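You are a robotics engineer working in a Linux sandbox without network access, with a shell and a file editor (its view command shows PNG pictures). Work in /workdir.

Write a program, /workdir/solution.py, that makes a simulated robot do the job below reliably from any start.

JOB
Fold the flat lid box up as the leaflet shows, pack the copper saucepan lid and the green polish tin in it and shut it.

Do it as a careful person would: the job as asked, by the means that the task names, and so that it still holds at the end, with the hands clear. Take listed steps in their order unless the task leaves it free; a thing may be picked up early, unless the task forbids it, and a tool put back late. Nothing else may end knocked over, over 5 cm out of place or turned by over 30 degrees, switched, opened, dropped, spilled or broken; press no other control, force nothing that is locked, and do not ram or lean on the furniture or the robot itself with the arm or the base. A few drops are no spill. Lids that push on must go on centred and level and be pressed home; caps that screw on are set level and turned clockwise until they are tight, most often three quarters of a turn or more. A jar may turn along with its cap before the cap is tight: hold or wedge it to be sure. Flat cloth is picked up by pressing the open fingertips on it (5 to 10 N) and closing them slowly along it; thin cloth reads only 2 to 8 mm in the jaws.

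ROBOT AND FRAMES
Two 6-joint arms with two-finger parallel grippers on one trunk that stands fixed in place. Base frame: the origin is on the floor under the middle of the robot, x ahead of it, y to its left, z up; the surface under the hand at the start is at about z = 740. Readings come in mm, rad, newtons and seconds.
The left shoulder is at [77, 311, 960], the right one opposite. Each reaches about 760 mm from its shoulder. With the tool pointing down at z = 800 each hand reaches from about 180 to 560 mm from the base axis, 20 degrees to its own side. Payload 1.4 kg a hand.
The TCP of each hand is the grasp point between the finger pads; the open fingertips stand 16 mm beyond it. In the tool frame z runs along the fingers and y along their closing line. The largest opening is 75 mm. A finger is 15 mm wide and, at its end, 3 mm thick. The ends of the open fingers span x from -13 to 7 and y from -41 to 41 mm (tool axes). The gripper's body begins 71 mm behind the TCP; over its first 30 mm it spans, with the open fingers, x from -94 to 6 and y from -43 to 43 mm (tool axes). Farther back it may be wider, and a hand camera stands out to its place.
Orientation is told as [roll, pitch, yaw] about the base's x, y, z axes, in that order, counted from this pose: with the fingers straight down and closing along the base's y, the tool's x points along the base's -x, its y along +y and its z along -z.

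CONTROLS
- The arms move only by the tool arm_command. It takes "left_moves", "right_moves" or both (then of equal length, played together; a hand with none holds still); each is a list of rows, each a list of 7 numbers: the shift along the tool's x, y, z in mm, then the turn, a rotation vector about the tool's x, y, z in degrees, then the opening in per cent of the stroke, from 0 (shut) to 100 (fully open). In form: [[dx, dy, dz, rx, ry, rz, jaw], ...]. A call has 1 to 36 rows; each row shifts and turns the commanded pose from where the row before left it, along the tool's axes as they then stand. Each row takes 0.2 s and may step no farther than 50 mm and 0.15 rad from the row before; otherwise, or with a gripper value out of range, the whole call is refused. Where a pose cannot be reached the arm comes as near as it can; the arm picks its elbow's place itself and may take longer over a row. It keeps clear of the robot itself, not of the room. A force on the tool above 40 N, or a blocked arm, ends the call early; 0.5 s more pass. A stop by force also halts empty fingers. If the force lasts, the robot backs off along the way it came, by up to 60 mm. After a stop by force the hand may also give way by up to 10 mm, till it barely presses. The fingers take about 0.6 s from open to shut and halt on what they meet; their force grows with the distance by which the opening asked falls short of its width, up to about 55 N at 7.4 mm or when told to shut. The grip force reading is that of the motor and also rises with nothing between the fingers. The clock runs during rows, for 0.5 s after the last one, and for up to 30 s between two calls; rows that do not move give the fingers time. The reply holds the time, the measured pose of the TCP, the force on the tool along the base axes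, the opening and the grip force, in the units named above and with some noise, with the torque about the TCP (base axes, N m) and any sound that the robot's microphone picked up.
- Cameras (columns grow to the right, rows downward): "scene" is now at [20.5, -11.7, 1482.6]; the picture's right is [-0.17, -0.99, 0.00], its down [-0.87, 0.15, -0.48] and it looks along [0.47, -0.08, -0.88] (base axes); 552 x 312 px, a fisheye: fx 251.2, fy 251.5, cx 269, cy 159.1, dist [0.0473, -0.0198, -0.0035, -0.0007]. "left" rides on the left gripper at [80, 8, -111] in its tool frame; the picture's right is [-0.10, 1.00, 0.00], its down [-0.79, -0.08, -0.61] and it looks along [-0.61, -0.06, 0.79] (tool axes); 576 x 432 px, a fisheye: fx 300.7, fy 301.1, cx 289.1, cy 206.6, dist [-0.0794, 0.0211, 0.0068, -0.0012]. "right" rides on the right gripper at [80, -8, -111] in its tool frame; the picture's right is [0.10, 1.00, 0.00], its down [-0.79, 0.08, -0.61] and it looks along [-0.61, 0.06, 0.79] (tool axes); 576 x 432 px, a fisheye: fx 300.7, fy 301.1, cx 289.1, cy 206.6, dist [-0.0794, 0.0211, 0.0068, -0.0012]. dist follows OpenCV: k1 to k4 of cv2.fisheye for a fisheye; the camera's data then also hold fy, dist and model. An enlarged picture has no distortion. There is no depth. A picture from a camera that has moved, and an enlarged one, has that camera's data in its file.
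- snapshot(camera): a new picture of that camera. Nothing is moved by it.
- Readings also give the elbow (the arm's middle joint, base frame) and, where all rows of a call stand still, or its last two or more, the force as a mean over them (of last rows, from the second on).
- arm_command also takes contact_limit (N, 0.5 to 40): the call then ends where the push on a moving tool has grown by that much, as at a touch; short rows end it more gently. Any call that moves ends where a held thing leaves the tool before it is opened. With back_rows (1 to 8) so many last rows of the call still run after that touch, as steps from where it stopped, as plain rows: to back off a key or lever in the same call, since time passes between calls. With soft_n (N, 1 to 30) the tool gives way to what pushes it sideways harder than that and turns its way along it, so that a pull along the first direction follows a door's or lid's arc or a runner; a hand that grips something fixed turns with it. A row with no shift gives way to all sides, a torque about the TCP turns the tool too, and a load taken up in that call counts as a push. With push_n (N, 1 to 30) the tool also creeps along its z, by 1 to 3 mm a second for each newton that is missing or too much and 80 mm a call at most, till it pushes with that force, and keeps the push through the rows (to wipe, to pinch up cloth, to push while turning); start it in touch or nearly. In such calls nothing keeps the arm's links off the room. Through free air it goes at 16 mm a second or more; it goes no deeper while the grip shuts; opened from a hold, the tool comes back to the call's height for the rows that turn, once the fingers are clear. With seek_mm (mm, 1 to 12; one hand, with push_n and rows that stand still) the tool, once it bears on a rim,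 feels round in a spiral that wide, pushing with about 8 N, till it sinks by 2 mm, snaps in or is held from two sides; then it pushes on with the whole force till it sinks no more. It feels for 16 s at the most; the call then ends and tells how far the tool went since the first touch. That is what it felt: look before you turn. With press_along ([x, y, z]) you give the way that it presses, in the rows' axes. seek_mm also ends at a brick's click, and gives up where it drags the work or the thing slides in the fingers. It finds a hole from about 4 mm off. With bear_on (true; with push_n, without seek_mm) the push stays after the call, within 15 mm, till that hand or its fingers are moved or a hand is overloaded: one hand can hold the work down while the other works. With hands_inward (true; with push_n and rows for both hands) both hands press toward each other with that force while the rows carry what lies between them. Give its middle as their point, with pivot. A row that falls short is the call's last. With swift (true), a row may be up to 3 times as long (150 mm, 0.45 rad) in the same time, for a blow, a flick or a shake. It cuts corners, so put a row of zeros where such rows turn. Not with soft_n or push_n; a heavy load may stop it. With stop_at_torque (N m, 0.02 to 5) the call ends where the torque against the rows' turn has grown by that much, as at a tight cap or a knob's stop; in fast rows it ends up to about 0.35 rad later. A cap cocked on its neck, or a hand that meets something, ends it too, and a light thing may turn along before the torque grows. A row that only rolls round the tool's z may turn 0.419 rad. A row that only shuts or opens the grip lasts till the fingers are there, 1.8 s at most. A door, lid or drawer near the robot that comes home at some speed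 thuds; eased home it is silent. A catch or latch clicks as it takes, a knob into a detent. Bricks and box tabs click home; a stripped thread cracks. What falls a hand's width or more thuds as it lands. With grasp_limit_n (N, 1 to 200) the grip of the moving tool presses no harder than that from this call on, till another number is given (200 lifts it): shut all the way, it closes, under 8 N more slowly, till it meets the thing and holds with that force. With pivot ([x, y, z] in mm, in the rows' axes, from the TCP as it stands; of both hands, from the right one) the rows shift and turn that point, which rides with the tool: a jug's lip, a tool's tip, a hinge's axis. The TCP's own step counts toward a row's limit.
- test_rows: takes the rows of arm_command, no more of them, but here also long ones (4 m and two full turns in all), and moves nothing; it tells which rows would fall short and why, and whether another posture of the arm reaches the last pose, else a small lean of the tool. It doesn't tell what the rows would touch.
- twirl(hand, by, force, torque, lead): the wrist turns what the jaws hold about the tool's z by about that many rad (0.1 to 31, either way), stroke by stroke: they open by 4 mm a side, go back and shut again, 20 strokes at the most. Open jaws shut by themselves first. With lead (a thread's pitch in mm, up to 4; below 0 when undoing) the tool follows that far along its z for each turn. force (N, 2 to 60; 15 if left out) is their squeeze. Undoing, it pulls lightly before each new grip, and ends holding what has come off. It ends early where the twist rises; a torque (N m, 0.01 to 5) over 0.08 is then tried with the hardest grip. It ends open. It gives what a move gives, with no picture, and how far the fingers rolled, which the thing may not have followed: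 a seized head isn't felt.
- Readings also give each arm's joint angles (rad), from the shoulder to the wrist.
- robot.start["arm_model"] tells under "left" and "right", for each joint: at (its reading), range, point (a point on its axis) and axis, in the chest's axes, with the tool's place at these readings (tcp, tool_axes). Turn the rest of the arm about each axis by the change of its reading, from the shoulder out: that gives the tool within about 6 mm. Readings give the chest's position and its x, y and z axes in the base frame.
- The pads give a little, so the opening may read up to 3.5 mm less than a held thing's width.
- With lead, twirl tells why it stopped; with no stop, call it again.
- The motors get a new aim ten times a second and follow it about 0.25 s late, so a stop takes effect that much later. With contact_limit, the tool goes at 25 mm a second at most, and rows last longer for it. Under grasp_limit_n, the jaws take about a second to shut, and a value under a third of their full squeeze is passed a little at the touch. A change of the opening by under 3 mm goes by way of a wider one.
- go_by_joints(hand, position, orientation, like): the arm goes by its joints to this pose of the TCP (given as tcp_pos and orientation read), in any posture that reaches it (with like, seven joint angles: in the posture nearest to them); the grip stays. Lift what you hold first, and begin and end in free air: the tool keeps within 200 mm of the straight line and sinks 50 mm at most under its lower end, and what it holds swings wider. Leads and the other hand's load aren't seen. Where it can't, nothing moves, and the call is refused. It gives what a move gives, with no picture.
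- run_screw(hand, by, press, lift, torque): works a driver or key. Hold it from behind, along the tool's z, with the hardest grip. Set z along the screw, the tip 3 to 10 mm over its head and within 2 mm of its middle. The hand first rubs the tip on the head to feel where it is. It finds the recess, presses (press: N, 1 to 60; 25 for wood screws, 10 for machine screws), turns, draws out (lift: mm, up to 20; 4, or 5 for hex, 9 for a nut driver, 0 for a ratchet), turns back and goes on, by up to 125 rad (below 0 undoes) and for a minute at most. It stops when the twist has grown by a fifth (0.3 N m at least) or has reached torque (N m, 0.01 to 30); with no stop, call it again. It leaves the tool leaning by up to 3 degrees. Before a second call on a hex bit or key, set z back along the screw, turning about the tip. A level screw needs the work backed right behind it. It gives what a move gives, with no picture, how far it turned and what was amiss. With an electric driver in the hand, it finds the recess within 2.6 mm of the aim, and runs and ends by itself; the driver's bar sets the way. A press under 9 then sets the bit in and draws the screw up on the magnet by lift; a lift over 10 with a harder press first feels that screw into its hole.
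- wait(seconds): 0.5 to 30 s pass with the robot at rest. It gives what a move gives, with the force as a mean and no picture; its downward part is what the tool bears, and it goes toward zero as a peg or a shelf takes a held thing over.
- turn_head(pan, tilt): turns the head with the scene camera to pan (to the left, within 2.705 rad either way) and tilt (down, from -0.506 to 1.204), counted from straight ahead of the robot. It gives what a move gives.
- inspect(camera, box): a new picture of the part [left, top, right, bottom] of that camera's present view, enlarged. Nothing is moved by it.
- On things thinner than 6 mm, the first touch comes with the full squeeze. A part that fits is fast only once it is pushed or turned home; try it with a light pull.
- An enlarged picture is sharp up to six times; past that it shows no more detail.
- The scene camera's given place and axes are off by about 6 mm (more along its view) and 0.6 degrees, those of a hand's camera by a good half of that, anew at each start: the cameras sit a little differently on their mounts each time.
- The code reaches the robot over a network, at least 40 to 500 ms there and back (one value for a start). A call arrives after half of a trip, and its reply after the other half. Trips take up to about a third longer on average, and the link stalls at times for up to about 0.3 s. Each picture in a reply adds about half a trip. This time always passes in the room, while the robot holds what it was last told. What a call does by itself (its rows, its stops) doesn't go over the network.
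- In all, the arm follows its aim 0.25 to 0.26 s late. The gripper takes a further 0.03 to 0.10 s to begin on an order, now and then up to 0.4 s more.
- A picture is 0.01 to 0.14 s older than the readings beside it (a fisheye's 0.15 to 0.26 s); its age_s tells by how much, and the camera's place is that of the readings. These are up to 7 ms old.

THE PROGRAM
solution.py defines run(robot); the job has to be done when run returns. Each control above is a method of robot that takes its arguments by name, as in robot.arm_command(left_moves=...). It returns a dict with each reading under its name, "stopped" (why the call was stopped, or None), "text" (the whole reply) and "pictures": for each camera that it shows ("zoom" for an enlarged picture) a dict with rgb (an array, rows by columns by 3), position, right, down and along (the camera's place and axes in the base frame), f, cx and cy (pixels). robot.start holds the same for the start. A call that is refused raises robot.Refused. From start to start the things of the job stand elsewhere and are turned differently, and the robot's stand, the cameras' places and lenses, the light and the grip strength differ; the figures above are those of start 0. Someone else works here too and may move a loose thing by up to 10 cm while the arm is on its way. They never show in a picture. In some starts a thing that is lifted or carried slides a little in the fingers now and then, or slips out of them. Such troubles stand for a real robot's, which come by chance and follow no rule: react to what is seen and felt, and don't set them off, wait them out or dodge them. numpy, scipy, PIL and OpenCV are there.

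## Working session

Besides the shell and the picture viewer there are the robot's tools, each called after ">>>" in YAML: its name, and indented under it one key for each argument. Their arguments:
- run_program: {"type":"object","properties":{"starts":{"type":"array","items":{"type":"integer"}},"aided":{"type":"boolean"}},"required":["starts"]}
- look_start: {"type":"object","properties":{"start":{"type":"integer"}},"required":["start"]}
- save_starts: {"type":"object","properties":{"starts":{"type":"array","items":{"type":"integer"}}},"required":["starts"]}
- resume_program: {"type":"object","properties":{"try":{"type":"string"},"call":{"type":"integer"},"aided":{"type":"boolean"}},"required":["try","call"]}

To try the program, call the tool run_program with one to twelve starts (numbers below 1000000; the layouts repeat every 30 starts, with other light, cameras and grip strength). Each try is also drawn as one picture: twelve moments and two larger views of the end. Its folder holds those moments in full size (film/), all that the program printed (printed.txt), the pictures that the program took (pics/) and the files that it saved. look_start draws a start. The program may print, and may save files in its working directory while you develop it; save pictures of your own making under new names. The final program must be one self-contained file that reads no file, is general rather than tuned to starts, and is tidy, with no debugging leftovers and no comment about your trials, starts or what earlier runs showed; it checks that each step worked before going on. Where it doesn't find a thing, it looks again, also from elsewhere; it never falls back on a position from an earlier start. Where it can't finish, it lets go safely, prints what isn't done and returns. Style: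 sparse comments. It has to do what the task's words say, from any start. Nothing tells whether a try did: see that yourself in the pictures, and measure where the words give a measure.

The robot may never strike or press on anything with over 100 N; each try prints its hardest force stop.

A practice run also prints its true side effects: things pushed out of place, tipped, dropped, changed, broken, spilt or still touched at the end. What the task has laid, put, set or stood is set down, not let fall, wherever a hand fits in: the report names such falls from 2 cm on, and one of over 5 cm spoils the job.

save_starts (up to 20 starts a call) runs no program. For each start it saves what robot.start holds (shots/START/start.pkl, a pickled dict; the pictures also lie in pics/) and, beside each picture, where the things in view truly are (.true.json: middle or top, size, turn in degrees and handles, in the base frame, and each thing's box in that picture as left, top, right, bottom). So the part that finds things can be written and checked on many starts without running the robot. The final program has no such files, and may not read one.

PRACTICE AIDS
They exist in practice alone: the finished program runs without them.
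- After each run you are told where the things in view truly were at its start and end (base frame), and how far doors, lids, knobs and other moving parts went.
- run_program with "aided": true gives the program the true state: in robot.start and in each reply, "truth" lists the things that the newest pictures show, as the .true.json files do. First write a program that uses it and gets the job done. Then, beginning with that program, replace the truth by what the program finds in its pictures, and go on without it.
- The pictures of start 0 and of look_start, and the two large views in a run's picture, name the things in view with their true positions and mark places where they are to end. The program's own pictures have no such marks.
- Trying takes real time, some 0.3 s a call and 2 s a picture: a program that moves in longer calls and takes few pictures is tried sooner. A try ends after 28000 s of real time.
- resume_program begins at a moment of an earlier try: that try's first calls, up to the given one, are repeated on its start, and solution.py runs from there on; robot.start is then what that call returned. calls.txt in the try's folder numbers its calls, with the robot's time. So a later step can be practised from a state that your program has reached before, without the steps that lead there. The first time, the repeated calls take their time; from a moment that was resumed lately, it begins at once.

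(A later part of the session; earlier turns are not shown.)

```bash
cd /workdir && cat src/ops.py src/ways.py
```

```text
class Hands:
    """Plays way points that are given in the frame of the box."""

    def __init__(self, job):
        self.job, self.arms = job, job.arms

    def point(self, hand, point):
        return in_room(self.job.place, hand, *point)

    def reach(self, **points):
        self.arms.travel(**{h: self.point(h, p) for h, p in points.items()})

    def look(self):
        self.job.look_again()

    def go(self, **ways):
        self.arms.play(**{k: [self.point(k, p) for p in way] if k in HANDS else way for k, way in ways.items()})

    def trim(self, hand, point, times=1, settle=0):
        """Make up for what the soft arm has given way."""
        for _ in range(times):
            miss = self.point(hand, point[:3])[0] - self.arms.tip(hand)[0]
            self.arms.play(speed=50, settle=settle, **{hand: [self.arms.shifted(hand, np.clip(miss, (-10, -10, -4), 10))]})

    def press(self, hand, newtons):
        return self.arms.press(hand, newtons)

    def grips(self, hand, least, most):
        opening = self.arms.now[hand + '_opening']
        if not least <= opening <= most:
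            raise Missed(f'the {hand} hand holds {opening} mm')
        return opening

    def move_to(self, place):
        self.job.place = place


class Rehearsal:
    """Stands in for Hands and only notes where they would go."""

    def __init__(self, operation):
        self.script = [{}]
        operation(self)
        del self.script[0]

    def reach(self, **points):
        self.script.append({**self.script[-1], **points})

    def look(self):
        pass

    def go(self, **ways):
        ways = {h: ways[h] for h in HANDS if h in ways}
        for i in range(max(map(len, ways.values()))):
            self.reach(**{h: way[min(i, len(way) - 1)] for h, way in ways.items()})

    def trim(self, hand, point, times=1, settle=0):
        self.reach(**{hand: point})

    def press(self, hand, newtons):
        return 0

    def grips(self, hand, least, most):
        return (least + most) / 2

    def move_to(self, place):
        pass


def pin(m, hand, u, v, axes, newtons=15):
    m.go(**{hand: [pin_point(u, v, axes, w) for w in (90, 17, 8, 3, 0)] + [pin_point(u, v, axes, 0, newtons * k) for k in (0.3, 0.6, 0.9)]})
    m.press(hand, newtons)


def unpin(m, hand, u, v, axes):
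    m.go(**{hand: [pin_point(u, v, axes, w) for w in (3, 100)]})


def prise(m, s, hand, axes):
    """Pinch a flat side's edge against a fingertip that presses the base down, and roll it up off the table."""
    point = functools.partial(pinch_point, (157 * s, -45 * SIGN[hand]), s * X, axes)
    m.reach(**{hand: point(-3, lift=80)})
    m.look()
    m.go(**{hand: [point(-3, lift=w) for w in (20, 10)]})
    for roll in (14, 18):
        m.go(**{hand: [point(-3, lift=w) for w in (5, 5, 1)] + [point(-3, press=n) for n in (5, 10, 15)]})
        sunk = m.press(hand, 19)
        m.go(settle=3, grasp_limit_n=13, **{hand: [point(-3, 70, -sunk, 15, 48)]})
        width = m.grips(hand, 45, 75)
        m.go(settle=8, **{hand: [point(r, width, -sunk, 15, 48) for r in np.linspace(0, roll, 8)]})
        m.go(**{hand: [point(roll, width, -sunk, 12), point(0, lift=2), point(-3, lift=5)]})
    m.go(grasp_limit_n=200, **{hand: [point(-3, lift=80)]})


def fold_side(m, s, hand, flat, roll, lean, yaw):
    g, other = SIGN[hand], OTHER[hand]
    point = functools.partial(stroke_point, s, -42 * g, tool(yaw * g, 25 if yaw > 0 else 12, -90 * g), roll)
    holder = -10 * s, 22 * g, tool(-90 * g, 42, 90 * g)
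    if flat:
        prise(m, s, hand, tool(yaw * g, lean, -90 * g))
    m.reach(**{hand: point(0, radius=64, lift=80)})
    m.look()
    m.reach(**{other: pin_point(*holder, 90)})
    pin(m, other, *holder, 17)
    m.go(**{hand: [point(0, radius=64, lift=w) for w in (20, 8, 3, 1)] + [point(0), point(0, push=6)]})
    m.go(**{hand: [point(a, push=6.5, bend=a / 10) for a in (4, 8, 14, 20, 28, 35)]
            + [point(50, 60, 54, push=3, bend=3.5), point(70, 40, 50, bend=4), point(90, 22, 46, bend=4.5)]})
    m.go(**{hand: [point(a, 22, 43, 1.5, bend=a / 22) for a in (105, 120, 135)]})
    m.trim(hand, point(140, 22, 42, 1.5), 2, 8)
    m.go(**{hand: [point(90, 22, 48), point(65, 22, 62), point(65, 22, 62, 45)]})
    unpin(m, other, *holder)


def fold_ears(m, t, sides):
    hand = 'left' if t > 0 else 'right'
    holder = 0, -50 * t, tool(90 * t, 30, -90 * t)
    m.reach(**{hand: ear_point(sides[0], t, -28, 50, 70)})
    m.look()
    m.reach(**{OTHER[hand]: pin_point(*holder, 90)})
    pin(m, OTHER[hand], *holder)
    for s in sides:
        point = functools.partial(ear_point, s, t)
        m.go(speed=120, **{hand: [point(-28, 50, 70), point(-28, 50)] + [point(a, bend=a / 70) for a in (0, 25, 50, 75, 100, 115, 125)]})
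        m.trim(hand, point(135), 2, 7)
        m.go(**{hand: [point(100), point(60), point(60, lift=70)]})
    unpin(m, OTHER[hand], *holder)


def take_side(m, hand, s, angle=74):
    grip = functools.partial(side_grip, hand, s, angle=angle)
    m.reach(**{hand: grip(50, 70)})
    m.look()
    m.go(settle=2, **{hand: [grip(50), grip(50), grip(0)]})
    m.grips(hand, 1, 5)
    return grip


def leave_side(m, hand, s, angle=74):
    m.go(**{hand: [side_grip(hand, s, *how, angle=angle) for how in ((0,), (50,), (50,), (50, 70))]})


def raise_front(m):
    """Lift the blank by a side, slide a finger under its front end and wipe the front wall up."""
    grip = take_side(m, 'left', -1)
    m.reach(right=wall_point(0, 132, 50, 60))
    m.go(speed=100, left=[grip(0, 30)], right=[wall_point(0, 132, 50, w) for w in (12, 6, 3)])
    m.trim('right', wall_point(0, 132, 50, 2))
    m.grips('left', 1, 5)
    m.go(speed=60, right=[wall_point(0, 104, 50, 2, 1)])
    m.go(speed=40, left=[grip(0, 3), grip(0, 0, 6), grip(0, 0, 12)])
    m.go(speed=80, right=[wall_point(a, r, lean, 0, 0, b) for a, r, lean, b in ((10, 102, 50, 0.5), (20, 100, 50, 1), (30, 92, 50, 1.5), (40, 70, 48, 2.5), (48, 50, 44, 3.5))])
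    m.go(speed=80, right=[wall_point(a, 47, lean, 0, 0, b) for a, lean, b in ((60, 38, 4), (75, 30, 4.5), (90, 25, 5))])
    m.trim('right', wall_point(90, 47, 25), 2, 5)
    m.go(right=[wall_point(65, 55, 25), wall_point(45, 70, 35), wall_point(50, 135, 35)])
    leave_side(m, 'left', -1)


def roll_front(m):
    """Push the inner wall over the ears and pinch it against the front wall."""
    grip = take_side(m, 'left', -1)
    m.go(left=[grip(0, 0, 6), grip(0, 0, 12)])
    m.reach(right=(vec(20, -205, 120), tool(0, 35, -90), 0))
    m.go(right=[(vec(20, -195, 65), tool(0, 35, -90), 0)])
    m.go(speed=80, right=[(vec(20, -150, 68), tool(0, 35, -90), 0), (vec(20, -120, 85), tool(0, 30, -90), 0), roll_point(0, 25, 0, 32, 2)])
    m.go(speed=80, left=[grip(0, 0, 12, angle=90)])
    m.go(speed=80, right=[roll_point(a, 25 - a / 8, 0, 34, 2 + a / 35) for a in (25, 50, 75)])
    m.trim('right', roll_point(75, 15, 0, 34))
    m.go(speed=50, right=[roll_point(75, 15 * (1 - k), 75 * k, 34, 4) for k in (0.2, 0.4, 0.6, 0.8, 1)])
    m.go(speed=50, right=[roll_point(a, 0, 75, 36, 4.5) for a in (90, 105, 120)])
    m.trim('right', roll_point(125, 0, 75, 38))
    leave_side(m, 'left', -1, 90)
    for opening, w in ((55, 30), (35, 24), (20, 22), (15, 20)):
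        m.go(speed=30, right=[(vec(20, -88 + opening / 2, w), tool(0), opening)])
    seat_tabs(m, 20)


def seat_tabs(m, u):
    """Pinch the double wall low down, so that its tabs stand over their slots, and work them in."""
    m.go(grasp_limit_n=15, settle=6, right=[(vec(u, -83, 18), tool(0), 0)])
    m.go(speed=30, settle=3, right=[(vec(u, -83, 17), tool(0), 0, -n * Z) for n in (10, 18, 25)])
    m.go(speed=30, settle=3, right=[(vec(u, -83 - 0.35 * r, 17 - r / 4), tool(0, r, 90), 0, -20 * Z) for r in (3, 6, 9, 12, 15)])
    m.go(grasp_limit_n=200, right=[(vec(u, -85, 16), tool(0, 8, 90), 30), (vec(u, -83, 22), tool(0), 50), (vec(u, -83, 95), tool(0), 50)])


def lock_front(m, again):
    axes = tool(90, 10, -90)
    if again:
        m.reach(right=wall_grip(50, 70))
        m.look()
        m.go(right=[wall_grip(50, -6)])
        seat_tabs(m, 0)
    m.reach(right=(vec(0, -81, 100), axes, 0))
    m.look()
    m.go(right=[(vec(0, -81, w), axes, 0) for w in (75, 66, 61)] + [(vec(0, -81, 58), axes, 0, -n * Z) for n in (2, 6)])
    m.go(speed=30, settle=5, right=[(vec(0, -81, 57), axes, 0, -n * Z) for n in (12, 18, 22)])
    m.go(right=[(vec(0, -81, w), axes, 0) for w in (62, 100)])


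def take_wall(m, press=12):
    m.reach(right=wall_grip(50, 70))
    m.look()
    m.go(settle=2, right=[wall_grip(50), wall_grip(50), wall_grip()])
    m.grips('right', 6, 12)
    if press:
        m.go(right=[wall_grip(press=press / 2), wall_grip(press=press)])
    return wall_grip


def leave_wall(m):
    m.go(right=[wall_grip(), wall_grip(50), wall_grip(50), wall_grip(50, 70)])


def crease_back_ears(m, sides):
    """Bend the back ears so far that they stay out of the back wall's way."""
    take_wall(m)
    m.reach(left=ear_point(sides[0], 1, 45, lift=70))
    for s in sides:
        point = functools.partial(ear_point, s, 1)
        m.go(speed=120, left=[point(45, lift=70), point(45)] + [point(a, bend=a / 70) for a in (75, 100, 120, 140, 155)])
        m.trim('left', point(165), 2, 7)
        m.go(left=[point(135), point(100), point(70), point(70, lift=70)])
    leave_wall(m)


def raise_lid(m, back, lid):
    """Take the flap, tipping the box if it lies low, and crease the back wall and then the lid."""
    low = on_lid(back, lid, 185)[2] < 75
    take_wall(m, 0)
    if low:
        tilt = 17 - 0.72 * back - 0.55 * lid
        m.reach(left=flap_grip(20, 0, 12, 75, 75))
        m.go(settle=3, right=[wall_grip(0, 4), wall_grip(0, 4, tilt=tilt)])
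        back, lid = 17, 7
    else:
        m.reach(left=flap_grip(back, lid, 0, 75, 60))
    m.go(speed=100, left=[flap_grip(back, lid, 0, 75)])
    m.go(right=[wall_grip(0, 4 * low), wall_grip(), wall_grip(press=12)])
    m.go(settle=2, left=[flap_grip(back, lid, 0)])
    m.grips('left', 1, 5)
    m.go(settle=15, left=[flap_grip(*how) for how in ((36, 20, 0), (46, 28, 0), (56, 34, -5), (66, 38, -14))])
    m.go(settle=15, left=[flap_grip(*how) for how in ((52, 52, -16), (38, 68, -18), (24, 83, -20))])
    m.go(left=[flap_grip(*how) for how in ((24, 70, -12), (24, 58, -5), (24, 48, 0))])
    m.go(left=[flap_grip(24, 48, 0, 75), flap_grip(24, 48, 0, 75, 40), flap_grip(18, 30, 0, 75, 60)])
    leave_wall(m)


def fold_wing(m, s, back, lid, angle):
    point = functools.partial(wing_grip, back, lid, s)
    take_wall(m)
    m.reach(left=behind(point(angle, 75, 100)))
    m.go(left=[point(angle, 75, 100), point(angle, 75)])
    m.go(settle=2, left=[point(angle)])
    m.grips('left', 1, 5)
    m.go(settle=18, left=[point(a) for a in range(20, 161, 20) if a > angle])
    m.go(left=[point(a) for a in (140, 120, 100, 88)] + [point(88, 20), point(88, 20), point(88, 20, 100), behind(point(88, 20, 110))])
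    leave_wall(m)


def fold_flap(m, back, lid, angle):
    point = functools.partial(flap_grip, slant=37, u=10)
    start, end = vec(back, lid, angle), vec(0, 35, 137)
    take_wall(m)
    m.reach(left=behind(point(back, lid, 0, 75, 80)))
    m.go(left=[point(back, lid, 0, 75, 80), point(*start, 75, 50), point(*start, 75)])
    m.go(settle=2, left=[point(*start)])
    m.grips('left', 1, 5)
    m.go(settle=15, left=[point(*(start + (end - start) * k)) for k in (0.2, 0.4, 0.6, 0.8, 1)])
    m.go(left=[point(4, 42, 105), point(7, 50, 77), point(7, 50, 77, 30), point(7, 50, 77, 30, 55), point(10, 60, 20, 30, 90)])
    leave_wall(m)


def close_lid(m, back, lid):
    """Push the lid over until its wings are between the sides and hold it ajar."""
    m.reach(left=lid_push(back, lid, 12, 0, 0, 130, 110), right=front_stop(30, 60))
    m.look()
    m.go(right=[front_stop(30)], left=[lid_push(back, lid, 12, 0, 0, 50, 15)])
    m.go(speed=90, right=[front_stop(2)], left=[lid_push(back, lid, 12, 0, 0, 30), lid_push(back, lid, 12, 0)])
    m.go(speed=70, left=[lid_push(max(back, 30), 50, 12, 10, 2), lid_push(max(back, 55), 52, 12, 25, 3.5)], right=[front_stop(push=n) for n in (1.5, 3)])
    m.go(speed=50, left=[lid_push(78, 53, 16, 42, 4.5), lid_push(88, 56, 28, 55, 5)], right=[front_stop(push=4)])
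    m.go(speed=50, left=[lid_push(88, 60, 45, 70, 4), lid_push(88, 64, 52, 75, 3)], right=[front_stop(push=2)], settle=5)
    m.go(right=[front_stop(40), front_stop(70, 70), flap_hold(23, 35, 29, above=40)])
    m.look()
    m.go(speed=80, right=[flap_hold(23, 35, 29)])
    m.go(speed=120, left=[lid_push(90, 62, 25, 75, 0, 7, 14), back_stop(12, 45)])
    tuck_flap(m)


def tuck_flap(m):
    """With one finger on the lid, push the flap in behind the front wall with the other, and press the lid home."""
    m.go(speed=120, left=[back_stop(12), back_stop(4)])
    m.go(speed=50, right=[flap_hold(23, 58, 29), flap_hold(23, 70, 29, push=2)], left=[back_stop(4), back_stop(4, push=1)])
    m.go(speed=50, right=[flap_hold(23, 80, 29, push=4)], left=[back_stop(4, push=3)], settle=2)
    m.go(speed=40, right=[flap_hold(17, 80, 29, push=4)])
    m.go(speed=40, right=[flap_hold(12, 80, 25, push=4)])
    m.go(speed=40, right=[flap_hold(12, 70, 21), flap_hold(11, 50, 18)], left=[back_stop(4)])
    m.go(speed=40, right=[flap_hold(8, 35, 8), flap_hold(2, 30, -5)], left=[back_stop(6)])
    m.go(speed=40, right=[flap_hold(0, 30, -8, press=7)], settle=15)
    m.go(speed=60, right=[flap_hold(0, 30, -8, 10), flap_hold(0, 30, -8, 80)], left=[back_stop(10), back_stop(20, 80)])


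def shift_by_side(m, hand, s, place):
    grip = take_side(m, hand, s, 88)
    m.go(**{hand: [grip(0, 2)]})
    m.move_to(place)
    m.go(speed=80, settle=1, **{hand: [grip(0, 2)]})
    leave_side(m, hand, s, 88)


def shift_by_wall(m, place):
    take_wall(m, 0)
    m.go(right=[wall_grip(0, 3)])
    m.move_to(place)
    m.go(speed=80, settle=1, right=[wall_grip(0, 3)])
    leave_wall(m)


def pack(m, item, over):
    """Bring a held item in over the walls, at first as high as `over`, and set it down on the base."""
    def point(lift, opening=0, out=0):
        return vec(item.seat[0], item.seat[1] - SIGN[item.hand] * out, item.grip + 3 + lift), tool(item.yaw), opening
    m.reach(**{item.hand: point(over, out=item.approach)})
    m.go(speed=150, **{item.hand: [point(over, out=item.approach / 2), point(68)]})
    m.grips(item.hand, item.width - 8, item.width + 5)
    m.trim(item.hand, point(68))
    m.go(speed=80, settle=1, **{item.hand: [point(w) for w in (14, 8, 4, 1, 0)]})
    m.go(settle=1, **{item.hand: [point(0, item.width + 14)]})
    m.go(speed=120, **{item.hand: [point(85, item.width + 14), point(over, item.width + 14, item.approach / 2)]})


SIGN = {'left': -1, 'right': 1}
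OTHER = {'left': 'right', 'right': 'left'}


def sin(degrees):
    return math.sin(math.radians(degrees))


def cos(degrees):
    return math.cos(math.radians(degrees))


def frame(x, z):
    return np.column_stack([x, np.cross(z, x), z])


# Way points in the frame of the box: (tip, axes, opening in mm[, force[, its offset from the tip]]).
def in_room(place, hand, tip, axes, opening, force=None, offset=0 * Z):
    R = turn(Z, place[2])
    point = vec(*place[:2], TABLE) + R @ tip, R @ axes, opening / 0.75
    return point if force is None else pushing(hand, point, R @ force, R @ offset)


def behind(point):
    return point[0] + vec(0, 100, -10), *point[1:]


def pin_point(u, v, axes, lift=0, press=0):
    return vec(u, v, 3 + lift), axes, 0, -press * Z


def corner_drop(axes):
    """How far the lowest corner of a leaning fingertip lies under the tip's middle."""
    return max(-7 * axes[2, 0], 13 * axes[2, 0])


def pinch_point(edge, out, axes, roll, width=75, lift=0, press=0, opening=75):
    S = turn(np.cross(out, Z), roll)
    inner = vec(*edge, 2.5 + corner_drop(axes) + lift + 3 * sin(roll)) - min(68.5, width) * out
    return inner + S @ out * width / 2, S @ axes, opening, -press * Z - 2 * (roll > 0) * out, -S @ out * width / 2


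def stroke_point(s, v, axes, roll, angle, opening=75, radius=55.5, lift=0, push=0, bend=0):
    S, along, across = turn(Y, s * np.interp(angle, (30, 70), (roll, 3))), vec(s * cos(angle), 0, sin(angle)), vec(-s * sin(angle), 0, cos(angle))
    half = S @ X * s * opening / 2
    return vec(s * 101.5, v, corner_drop(axes) - 0.5 + lift) + radius * along - half, S @ axes, opening, bend * across - push * along, half


def ear_point(s, t, angle, radius=44, lift=0, bend=0):
    """The outer, open finger low on an ear."""
    along, across = vec(-s * sin(angle), t * cos(angle), 0), vec(-s * cos(angle), -t * sin(angle), 0)
    axes = turn(Y, s * np.interp(angle, (60, 130), (6, -7))) @ tool(-90 * t, 40, 90 * t)
    half = -37.5 * s * axes[:, 1] * -t
    return vec(s * 103.5, t * 83.3, 19 + lift) + radius * along - (1.4 + 5.5 * sin(max(angle, 0))) * across - half, axes, 75, bend * across, half


def wall_point(angle, radius, lean, lift=0, push=0, bend=0):
    """The lower, open finger under the front wall."""
    axes = tool(0, lean, -90)
    half = -37.5 * axes[:, 1]
    return vec(20, -86.6 - radius * cos(angle), 2.5 + lift + radius * sin(angle)) - half, axes, 75, vec(0, push + bend * sin(angle), bend * cos(angle)), half


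def roll_point(angle, lean, opening=0, radius=38, bend=0):
    """The finger nearer the box on the inner wall, which is turned over by `angle`."""
    axes, along, across = tool(0, lean, -90), vec(0, sin(angle), cos(angle)), vec(0, cos(angle), -sin(angle))
    half = opening / 2 * axes[:, 1]
    return vec(20, -86.6 + 6.7 * sin(angle / 2), 56.6 + 6.7 * cos(angle / 2)) + radius * along - 1.4 * across - half, axes, opening, bend * across, half


def side_grip(hand, s, opening=0, lift=0, press=0, angle=90):
    g = SIGN[hand]
    return vec(s * (101.5 + 23 * cos(angle) + opening / 8), -30 * g, 24 + lift), turn(Y, s * (90 - angle)) @ tool(90 * g, 32, -90 * g), opening, -press * Z


def wall_grip(opening=0, lift=0, press=0, tilt=0):
    S = turn(X, tilt)
    return vec(0, -88, lift) + S @ vec(0, 4.8, 24), S @ tool(0), opening, -press * Z


def ray(degrees):
    return vec(0, cos(degrees), sin(degrees))


def on_lid(back, lid, along, inward=0):
    return vec(0, 86.6, 1.5) + 55 * ray(back) + along * ray(back + lid) + inward * ray(back + lid + 90)


def flap_grip(back, lid, flap, opening=0, out=0, slant=20, u=30):
    d, S = ray(back + lid + flap), turn(ray(back + lid + flap + 90), slant)
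    return on_lid(back, lid, 163.1) + 22 * d + u * X + out * S @ d, S @ frame(-X, -d), opening


def wing_grip(back, lid, s, angle, opening=0, out=0):
    a = ray(back + lid)
    S = turn(a, -s * angle)
    axes = S @ turn(ray(back + lid + 90), -3 * s) @ frame(-s * X, -a)
    return on_lid(back, lid, 126) + s * 97.2 * X + S @ X * s * 33 - out * axes[:, 2], axes, opening


def lid_push(back, lid, along, opening, push=0, away=0, lift=0):
    """The upper finger on the lid's outside; the lower one ends behind the back wall."""
    axes, n = tool(0, np.interp(back + lid, (60, 120, 160), (53, 56, 44)), 90), ray(back + lid + 90)
    axes = turn(Z, 15 - opening / 5) @ axes
    half = -opening / 2 * axes[:, 1]
    return on_lid(back, lid, along, -3) + vec(0, away, lift) - half, axes, opening, push * n, half


def front_stop(away=0, lift=0, push=0):
    return vec(0, -90 - away, 40 + lift), tool(0, 50, -90), 0, push * Y


def back_stop(away=0, lift=0, push=0):
    axes = tool(0, 10, 90)
    half = -37.5 * axes[:, 1]
    return vec(0, 92 + away, 36 + lift) - half, axes, 75, -push * Y, half + 20 * Z


def flap_hold(gape, inset, roll=26, above=0, push=0, press=0):
    """One finger on top of the lid, the other on the flap."""
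    axes = tool(0, roll - gape, -90)
    half = -37.5 * axes[:, 1]
    return on_lid(90, 90 - gape, 163.1 - inset, -1.4 - above) + half, axes, 75, push * Y - press * Z, -half if press else half
```

```bash
cd /workdir && cat src/job.py src/aid.py src/dev.py
```

```text
class Unfinished(Exception):
    """The job cannot be taken any further."""


SIDES = {1: '+', -1: '-'}


class Job:
    def __init__(self, robot):
        self.robot = robot
        self.arms = Arms(robot)
        self.eyes = Eyes(robot, self.arms)
        self.angles = dict.fromkeys(PANELS, 0.0)
        self.place = self.room = None

    def park(self):
        self.arms.travel(**{h: (vec(250, -530 * SIGN[h], 950), tool(-30 * SIGN[h]), 100) for h in HANDS})

    def back_off(self):
        """Let go of everything and draw both hands back along their fingers."""
        for away, up in ((0, 0), (45, 0), (15, 50)):
            ways = {}
            for h in HANDS:
                tip, axes = self.arms.tip(h)
                if abs(tip[1]) < 480 or tip[2] < TABLE + 150:
                    ways[h] = [(tip - away * axes[:, 2] + up * Z, axes, min(100, self.arms.now[h + '_opening'] / 0.75 + 25 * (away == 0)))]
            if ways:
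                with contextlib.suppress(Stopped):
                    self.arms.play(speed=80, settle=2, grasp_limit_n=200, **ways)

    def survey(self):
        self.park()
        self.robot.turn_head(pan=0.1, tilt=1.1)
        score, place = find_flat(self.eyes.look('scene'))
        cam = self.eyes.zoom(flat_outline(*place)[0])
        x, support = fit_flat(cam, place, vec(5, 5, 8, 0.5, 0.5, 0.5, 50, 50, 20), (20, 12, 6, 3, 3))
        self.eyes.mount['scene'], self.place = x[:6], place + x[6:]
        self.room = Room(self.eyes.correct('scene', self.eyes.picture))
        say('blank', round(score, 2), self.place, support, x[:6], self.room.edge)

    def calibrate(self, hand):
        s, views = SIGN[hand], []
        middle = vec(np.clip(self.place[0], 350, 420), np.clip(self.place[1], -40, 20) + (90 if hand == 'left' else 0), TABLE)
        for x, y, z, yaw, lean, toward in ((-20, -70, 90, -45, 10, -130), (0, -40, 100, 0, 40, -90), (30, 0, 100, 35, 25, -140),
                                           (0, -50, 100, 90, 25, -150), (-30, -70, 90, 80, 5, -90), (-20, -30, 110, 10, 5, -130)):
            point = middle + vec(x, s * y, z), tool(s * yaw, lean, s * toward), 100
            self.arms.travel(**{hand: point})
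            views.append(self.eyes.sight_blank(hand, self.place))
        self.park()
        self.look_again(3)
        views = [v for v in views if v]
        e = self.eyes.calibrate(hand, views)
        say(hand, len(views), round(e, 2), np.degrees(self.arms.error[hand][:6]), self.arms.error[hand][6:], self.eyes.mount[hand])

    def observe(self):
        self.eyes.zoom(corners(self.place, self.angles), 14)

    def look_again(self, allowed=15):
        before = self.place
        self.observe()
        if np.linalg.norm((self.place - before) * vec(1, 1, 2.5)) > allowed:
            raise Missed('the box has moved')

    def find(self, item):
        for lookout in (None, (330, 330), (400, 520), (330, 100)):
            if lookout:
                self.arms.travel(**{item.hand: (vec(lookout[0], -SIGN[item.hand] * lookout[1], 960), tool(0), 100)})
            for camera in ('scene', item.hand):
                found = spot(self.eyes.look(camera), item, self.room.grey)
                if found is not None:
                    return found
        raise Unfinished(f'the {item.name} is nowhere to be seen')

    def in_box_frame(self, xy, place=None):
        place = self.place if place is None else place
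        return (xy - place[:2]) @ turn(Z, place[2])[:2, :2]

    def pick(self, item, xy):
        """Grip an item from as upright as the reach allows; tells the way point of the grip."""
        hand, arms = item.hand, self.arms
        for _ in range(3):
            tip = vec(*xy, TABLE + item.grip)
            bearing = math.degrees(math.atan2(*(tip - arm_base(hand))[1::-1]))
            leans = [tool(bearing, lean, bearing + 180) for lean in (0, 10, 20, 30, 38, 44, 49)]
            axes = next((R for R in leans if min(leeway(hand, tip - d * R[:, 2], R) for d in (0, 70)) > 10), leans[-1])
            arms.travel(**{hand: (tip - 70 * axes[:, 2], axes, 100)})
            seen = spot(self.eyes.look(hand), item, self.room.grey)
            say(item.name, xy, seen, self.robot.truth.get(('green ' if item is TIN else 'copper ') + item.name, {}).get('centre'))
            if seen is None:
                raise Missed(f'the {item.name} is not under the hand')
            moved, xy = np.linalg.norm(seen - xy), seen
            if moved < 20:
                break
        tip = vec(*xy, TABLE + item.grip) + (3 * axes[:, 0] + 8 * axes[:, 2]) * vec(1, 1, 0)
        arms.play(speed=120, **{hand: [(tip - 22 * axes[:, 2], axes, 100)]})
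        tip += np.clip(arms.aim(hand)[0] - arms.tip(hand)[0], -6, 6)
        arms.play(speed=50, settle=3, **{hand: [(tip, axes, 100), (tip, axes, 100), (tip, axes, 0)]})
        say('grip', arms.now[hand + '_opening'], arms.tip(hand)[0], arms.now[hand + '_ft_force'])
        Hands(self).grips(hand, item.width - 8, item.width + 5)
        return tip, axes

    def set_aside(self, item, xy, goal):
        hand, arms = item.hand, self.arms
        tip, axes = self.pick(item, xy)
        there, free = vec(*goal, tip[2]), (item.width + 20) / 0.75
        arms.play(speed=100, **{hand: [(tip + 10 * Z, axes, 0), (there + 10 * Z, axes, 0), (there + 4 * Z, axes, 0), (there, axes, 0)]})
        arms.play(speed=100, **{hand: [(there, axes, free), (there, axes, free), (there - 70 * axes[:, 2], axes, free)]})

    def make_room(self, places):
        """Move the items out of the way of the box and the hands."""
        for item in (PAN_LID, TIN):
            def in_the_way(xy, margin=0):
                return any((abs(self.in_box_frame(xy, p) - vec(0, 52)) < vec(170, 312) + item.radius + margin).all() for p in places)
            xy = self.find(item)
            if in_the_way(xy):
                goal = vec(np.clip(xy[0], self.room.edge + 90, 500), xy[1])
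                while in_the_way(goal, 60) and -440 < goal[1] < 580:
                    goal[1] -= 10 * SIGN[item.hand]
                self.set_aside(item, xy, goal)
                self.park()

    def handles(self):
        """The ways in which the box can be moved as it now is."""
        if self.angles['inner'] > 70:
            return [shift_by_wall]
        return [functools.partial(shift_by_side, hand=h, s=s) for s, tag in SIDES.items() for h in HANDS if self.angles['side' + tag] > 60]

    def plan(self, script):
        """Where the box should stand for these way points, and the move that takes it there."""
        outline = corners(vec(0, 0, 0), self.angles)
        score, ease, place = self.room.best(self.place[None], np.zeros(1), script, outline)
        move = None
        for handle in self.handles():
            steps = Rehearsal(functools.partial(handle, place=None)).script
            if self.room.reachable(self.place[None], steps)[0] < 0 or min(self.room.ease(self.place, step) for step in steps) < -3:
                continue
            costs = 6 + np.linalg.norm((PLACES - self.place) * vec(0.02, 0.02, 0.08), axis=1)
            found = self.room.best(PLACES, costs, script + steps, outline, score)
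            if found:
                score, ease, place = found
                move = functools.partial(handle, place=place)
        say('plan', self.place, '->', place, round(ease), move and [v for k, v in move.keywords.items() if k != 'place'])
        return score, place, move

    def stage(self, operation):
        script = Rehearsal(operation).script
        for _ in range(3):
            _, place, move = self.plan(script)
            if self.angles['lid'] < 25:
                self.make_room(np.linspace(self.place, place, 4)[1:])
            if move is None:
                return
            move(Hands(self))
            self.park()
            self.observe()

    def carry_out(self, operation, **how):
        operation = functools.partial(operation, **how)
        self.stage(operation)
        operation(Hands(self))

    def until(self, name, done, action, tries=4):
        """Repeat an action until a look at the box shows it done."""
        for attempt in range(tries):
            if done():
                return
            say('>>', name, attempt)
            try:
                action(attempt)
                self.park()
            except Missed as why:
                say('MISSED', name, why)
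                self.back_off()
                self.park()
            self.observe()
            mark(self, name.replace(' ', '_') + str(attempt))
        if not done():
            raise Unfinished(name)

    def under(self, panel, degrees):
        return [s for s, tag in SIDES.items() if self.angles[panel + tag] < degrees]

    def fold_a_side(self, attempt):
        """Choose the side, the hand and its posture: the more upright for prising and the more rolled for the stroke, the better."""
        choices = [dict(s=s, hand=h, flat=self.angles['side' + SIDES[s]] < 14, roll=roll, lean=lean, yaw=yaw)
                   for roll, lean, yaw in ((12, 4, 90), (12, 0, -90), (12, 24, 90), (3, 24, 90)) for s in self.under('side', 66) for h in HANDS[::-1]]
        scores = []
        for how in choices:
            scores.append(self.plan(Rehearsal(functools.partial(fold_side, **how)).script)[0])
            if scores[-1] > 6:
                break
        say(choices[np.argmax(scores)])
        self.carry_out(fold_side, **choices[np.argmax(scores)])

    def packed(self, item):
        return (abs(self.in_box_frame(self.find(item)) - vec(0, 2)) < vec(95, 76) - item.radius).all()

    def put_in(self, item):
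        over = corners(self.place, self.angles)[:, 2].max() - TABLE + 18 if item is PAN_LID else 72
        operation = functools.partial(pack, item=item, over=over)
        self.stage(operation)
        xy = self.find(item)
        if np.linalg.norm(xy - arm_base(item.hand)[:2]) > 455:
            self.set_aside(item, xy, vec(440, -440 * SIGN[item.hand] if item is PAN_LID else -330))
            xy = self.find(item)
        tip, axes = self.pick(item, xy)
        self.arms.play(speed=150, **{item.hand: [(tip + (over + 3) * Z, axes, 0)]})
        Hands(self).grips(item.hand, item.width - 8, item.width + 5)
        operation(Hands(self))

    def work(self):
        a, do = self.angles, self.carry_out
        if self.room is None:
            self.survey()
            for hand in HANDS:
                self.until(hand + ' eye', self.arms.error[hand].any if 0 else lambda: self.arms.error[hand].any(), lambda n: self.calibrate(hand))
        self.until('sides', lambda: not self.under('side', 66), self.fold_a_side, 7)
        for t, ear in ((-1, 'front ear'), (1, 'back ear')):
            self.until(ear + 's', lambda: not self.under(ear, 62), lambda n: do(fold_ears, t=t, sides=self.under(ear, 62)))
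        self.until('front wall', lambda: a['front'] > 28, lambda n: do(raise_front))
        self.until('inner wall', lambda: a['inner'] > 70, lambda n: do(roll_front))
        self.until('tabs', lambda: a['top'] > 82, lambda n: do(lock_front, again=n > 0))
        self.until('back ears again', lambda: not self.under('back ear', 85), lambda n: do(crease_back_ears, sides=self.under('back ear', 85)))
        if a['flap'] < 70:
            self.until('lid', lambda: a['back'] + a['lid'] > 62, lambda n: do(raise_lid, back=a['back'], lid=a['lid']))
        for s, tag in SIDES.items():
            self.until('wing' + tag, lambda: a['wing' + tag] > 84, lambda n: do(fold_wing, s=s, back=a['back'], lid=a['lid'], angle=a['wing' + tag]))
        self.until('flap', lambda: a['flap'] > 73, lambda n: do(fold_flap, back=a['back'], lid=a['lid'], angle=a['flap']))
        for item in (PAN_LID, TIN):
            self.until(item.name, lambda: self.packed(item), lambda n: self.put_in(item))
        self.until('shut', lambda: a['back'] + a['lid'] > 176, lambda n: do(close_lid, back=a['back'], lid=a['lid']), 1)


NAMES = {'side-': 'left side', 'side+': 'right side', 'front ear-': 'left front ear', 'front ear+': 'right front ear', 'back ear-': 'left back ear', 'back ear+': 'right back ear', 'front': 'front wall', 'top': 'wall top', 'inner': 'inner wall', 'back': 'back wall', 'lid': 'lid', 'wing-': 'left lid wing', 'wing+': 'right lid wing', 'flap': 'lid flap'}
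_play, _observe, _find = Arms.play, Job.observe, Job.find


def _logged_play(self, *a, **k):
    _play(self, *a, **k)
    who = __import__('sys')._getframe(1)
    if who.f_back.f_code.co_name != 'park' and who.f_back.f_code.co_name != 'calibrate':
        while who.f_code.co_name in ('go', 'reach', 'travel', 'trim', 'press'): who = who.f_back
        show(self, who.f_code.co_name, *[h for h in HANDS if h in k])


def _true_observe(self):
    _observe(self)
    if 'flat lid box' not in self.robot.fresh: self.eyes.look('scene')
    T = self.robot.truth; true = vec(*T['flat lid box']['centre'][:2], T['flat lid box']['yaw'])
    if not hasattr(self, 'off'): self.off = (self.place - true) * (not self.arms.error['left'].any())
    self.place = true + self.off
    self.angles.update({k: T['flat lid box ' + n]['now'] for k, n in NAMES.items() if 'flat lid box ' + n in T})


def _true_packed(self, item):
    cam = self.eyes.zoom(corners(self.place, self.angles), 14)
    t = self.robot.truth.get(('green ' if item is TIN else 'copper ') + item.name)
    say('packed?', spot(cam, item, self.room.grey), t['centre'], t['tilt'])
    return (abs(self.in_box_frame(vec(*t['centre'][:2]) + self.off[:2]) - vec(0, 2)) < vec(95, 76) - item.radius).all()


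Arms.play = _logged_play


import pickle, time as _time
np.set_printoptions(precision=1, suppress=True, linewidth=200)
_OUT = open('out.txt', 'w')
SHORT = {'left side': 'S-', 'right side': 'S+', 'left front ear': 'FE-', 'right front ear': 'FE+', 'left back ear': 'BE-', 'right back ear': 'BE+', 'front wall': 'FW', 'wall top': 'WT', 'inner wall': 'IW', 'back wall': 'BW', 'lid': 'LID', 'left lid wing': 'W-', 'right lid wing': 'W+', 'lid flap': 'FL'}


def say(*a):
    print(*a, file=_OUT, flush=True)


class Logged:
    def __init__(self, robot):
        self._r = robot; self.start = robot.start; self.Refused = robot.Refused; self.log = []; self.n = 0; self.t0 = _time.time()
        self.truth = {}; self.take(robot.start)

    def take(self, r):
        self.fresh = {t['name']: t for t in r.get('truth') or []}
        t = self.fresh.get('flat lid box lid')
        if t and 'flat lid box back wall' not in self.fresh and 'flat lid box' in self.truth:
            b = self.fresh.get('flat lid box', self.truth['flat lid box']); c = turn(Z, -b['yaw']) @ (vec(*t['centre']) - vec(*b['centre'][:2], TABLE))
            self.fresh['flat lid box back wall'] = {'now': min(np.arange(-10, 100, 0.5), key=lambda k: np.linalg.norm(on_lid(k, t['now'], 81.5) - c))}
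        self.truth.update(self.fresh)

    def __getattr__(self, name):
        def f(**kw):
            r = getattr(self._r, name)(**kw)
            self.n += 1
            self.take(r)
            self.log.append((name, kw, {**r, 'n': self.n, 'known': {k: t.get('now', [*t.get('centre', [0, 0, 0]), t.get('yaw')]) for k, t in self.truth.items()}, 'fresh': list(self.fresh),
                                        'cal': bool(JOB) and r.get('pictures') and pickle.loads(pickle.dumps((JOB[0].arms.error, JOB[0].eyes.mount, JOB[0].place, JOB[0].angles, {k: v for k, v in JOB[0].arms.now.items() if k not in ('pictures', 'truth', 'text')})))}))
            if name in ('arm_command', 'go_by_joints', 'wait'):
                extra = r['text'].split('head pan, tilt')[-1].split('\n')[1:]
                extra += [f'{k}: {v}' for k, v in r.items() if 'sound' in k or 'heard' in k]
                extra = [e for e in extra if 'stops so far' not in e]
                if extra: say('   !', self.n, ' | '.join(extra)[:300])
            return r
        return f

    def angles(self):
        b = self.truth.get('flat lid box', {})
        return (f"| {b['centre'][0]:.0f},{b['centre'][1]:.0f},{b['centre'][2] - 741:.0f} y{b['yaw']:.0f} t{b['tilt']} " if b else '') + ' '.join(f"{s}={self.fresh['flat lid box ' + n]['now']:.0f}" for n, s in SHORT.items() if abs(self.fresh.get('flat lid box ' + n, {}).get('now', 0)) > 1.5)

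    def save(self):
        pickle.dump(self.log, open('log.pkl', 'wb'))
        say('real time', _time.time() - self.t0, 'calls', self.n)


def show(a, tag, *hands):
    s = ''
    b = a.robot.truth.get('flat lid box'); place = vec(*b['centre'][:2], b['yaw']) + getattr(JOB[0], 'off', 0) if b else JOB[0].place
    for h in hands:
        p, R = a.tip(h); B = turn(Z, place[2]).T
        s += f" {h[0]} at {B @ (p - vec(*place[:2], TABLE))} o{a.now[h + '_opening']:.1f} g{a.now[h + '_gripper_force']:.0f} err {(B @ (p - a.aim(h)[0])).round()} F {(B @ a.now[h + '_ft_force']).round()}"
    g = gap(*[arm_balls(h, *a.aim(h)) for h in HANDS])
    say(a.robot.n, tag, ' '.join(s.replace('. ', ' ').replace('.]', ']').replace('[ ', '[').split()), f'gap{g:.0f}' if g < 60 else '', changed(a.robot.angles()))


def changed(s, last=[set()]):
    w = s.split(); out = ' '.join(x for x in w if x not in last[0] or x == '|'); last[0] = set(w); return out


JOB = []


def mark(job, name):
    """Save the program's state so that resume_program can go on from this call."""
    strip = lambda o: {k: v for k, v in vars(o).items() if k not in ('robot', 'arms', 'eyes', 'picture')}
    strip0 = strip
    strip = lambda o: {k: ('OBJ', type(v).__name__, {a: (b * 0 if a in ('rgb', 'hidden') else b) for a, b in vars(v).items()}) if type(v).__name__ in ('Camera', 'Room') else v for k, v in strip0(o).items()}
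    pickle.dump((strip(job), strip(job.arms), strip(job.eyes), job.robot.n, job.robot.truth), open(f'state_{name}.pkl', 'wb'))
    say('== MARK', name, 'call', job.robot.n, 'time', job.arms.now['time'], job.robot.angles())


def restore(robot, blob):
    import base64, zlib
    now = robot.wait(seconds=0.5)
    j, a, e, robot.n, t = min((pickle.loads(zlib.decompress(base64.b64decode(b))) for b in blob), key=lambda s: sum(abs(vec(*s[1]['now'][h + '_joint angles']) - now[h + '_joint angles']).sum() for h in HANDS))
    robot.n += 1
    j, a, e = [{k: _obj(v) for k, v in d.items()} for d in (j, a, e)]
    robot.truth = {**t, **robot.truth}
    job, arms, eyes = Job.__new__(Job), Arms.__new__(Arms), Eyes.__new__(Eyes)
    vars(job).update(j, robot=robot, arms=arms, eyes=eyes); vars(arms).update(a, robot=robot); vars(eyes).update(e, robot=robot, arms=arms)
    return job


def _obj(v):
    if not (isinstance(v, tuple) and v and isinstance(v[0], str) and v[0] == 'OBJ'): return v
    k = globals()[v[1]]; c = k.__new__(k); vars(c).update(v[2]); return c


def run(robot):
    import traceback
    robot = Logged(robot); job = None
    try:
        job = restore(robot, STATE) if 'STATE' in globals() else Job(robot)
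        JOB.append(job); go(job, job.arms, robot)
    except Exception:
        say(''.join(traceback.format_exc().splitlines(True)[-1:]), [f.lineno for f in traceback.extract_tb(__import__('sys').exc_info()[2])])
        if job: show(job.arms, 'crash', *HANDS)
    finally:
        if job: mark(job, 'end')
        robot.save()
```

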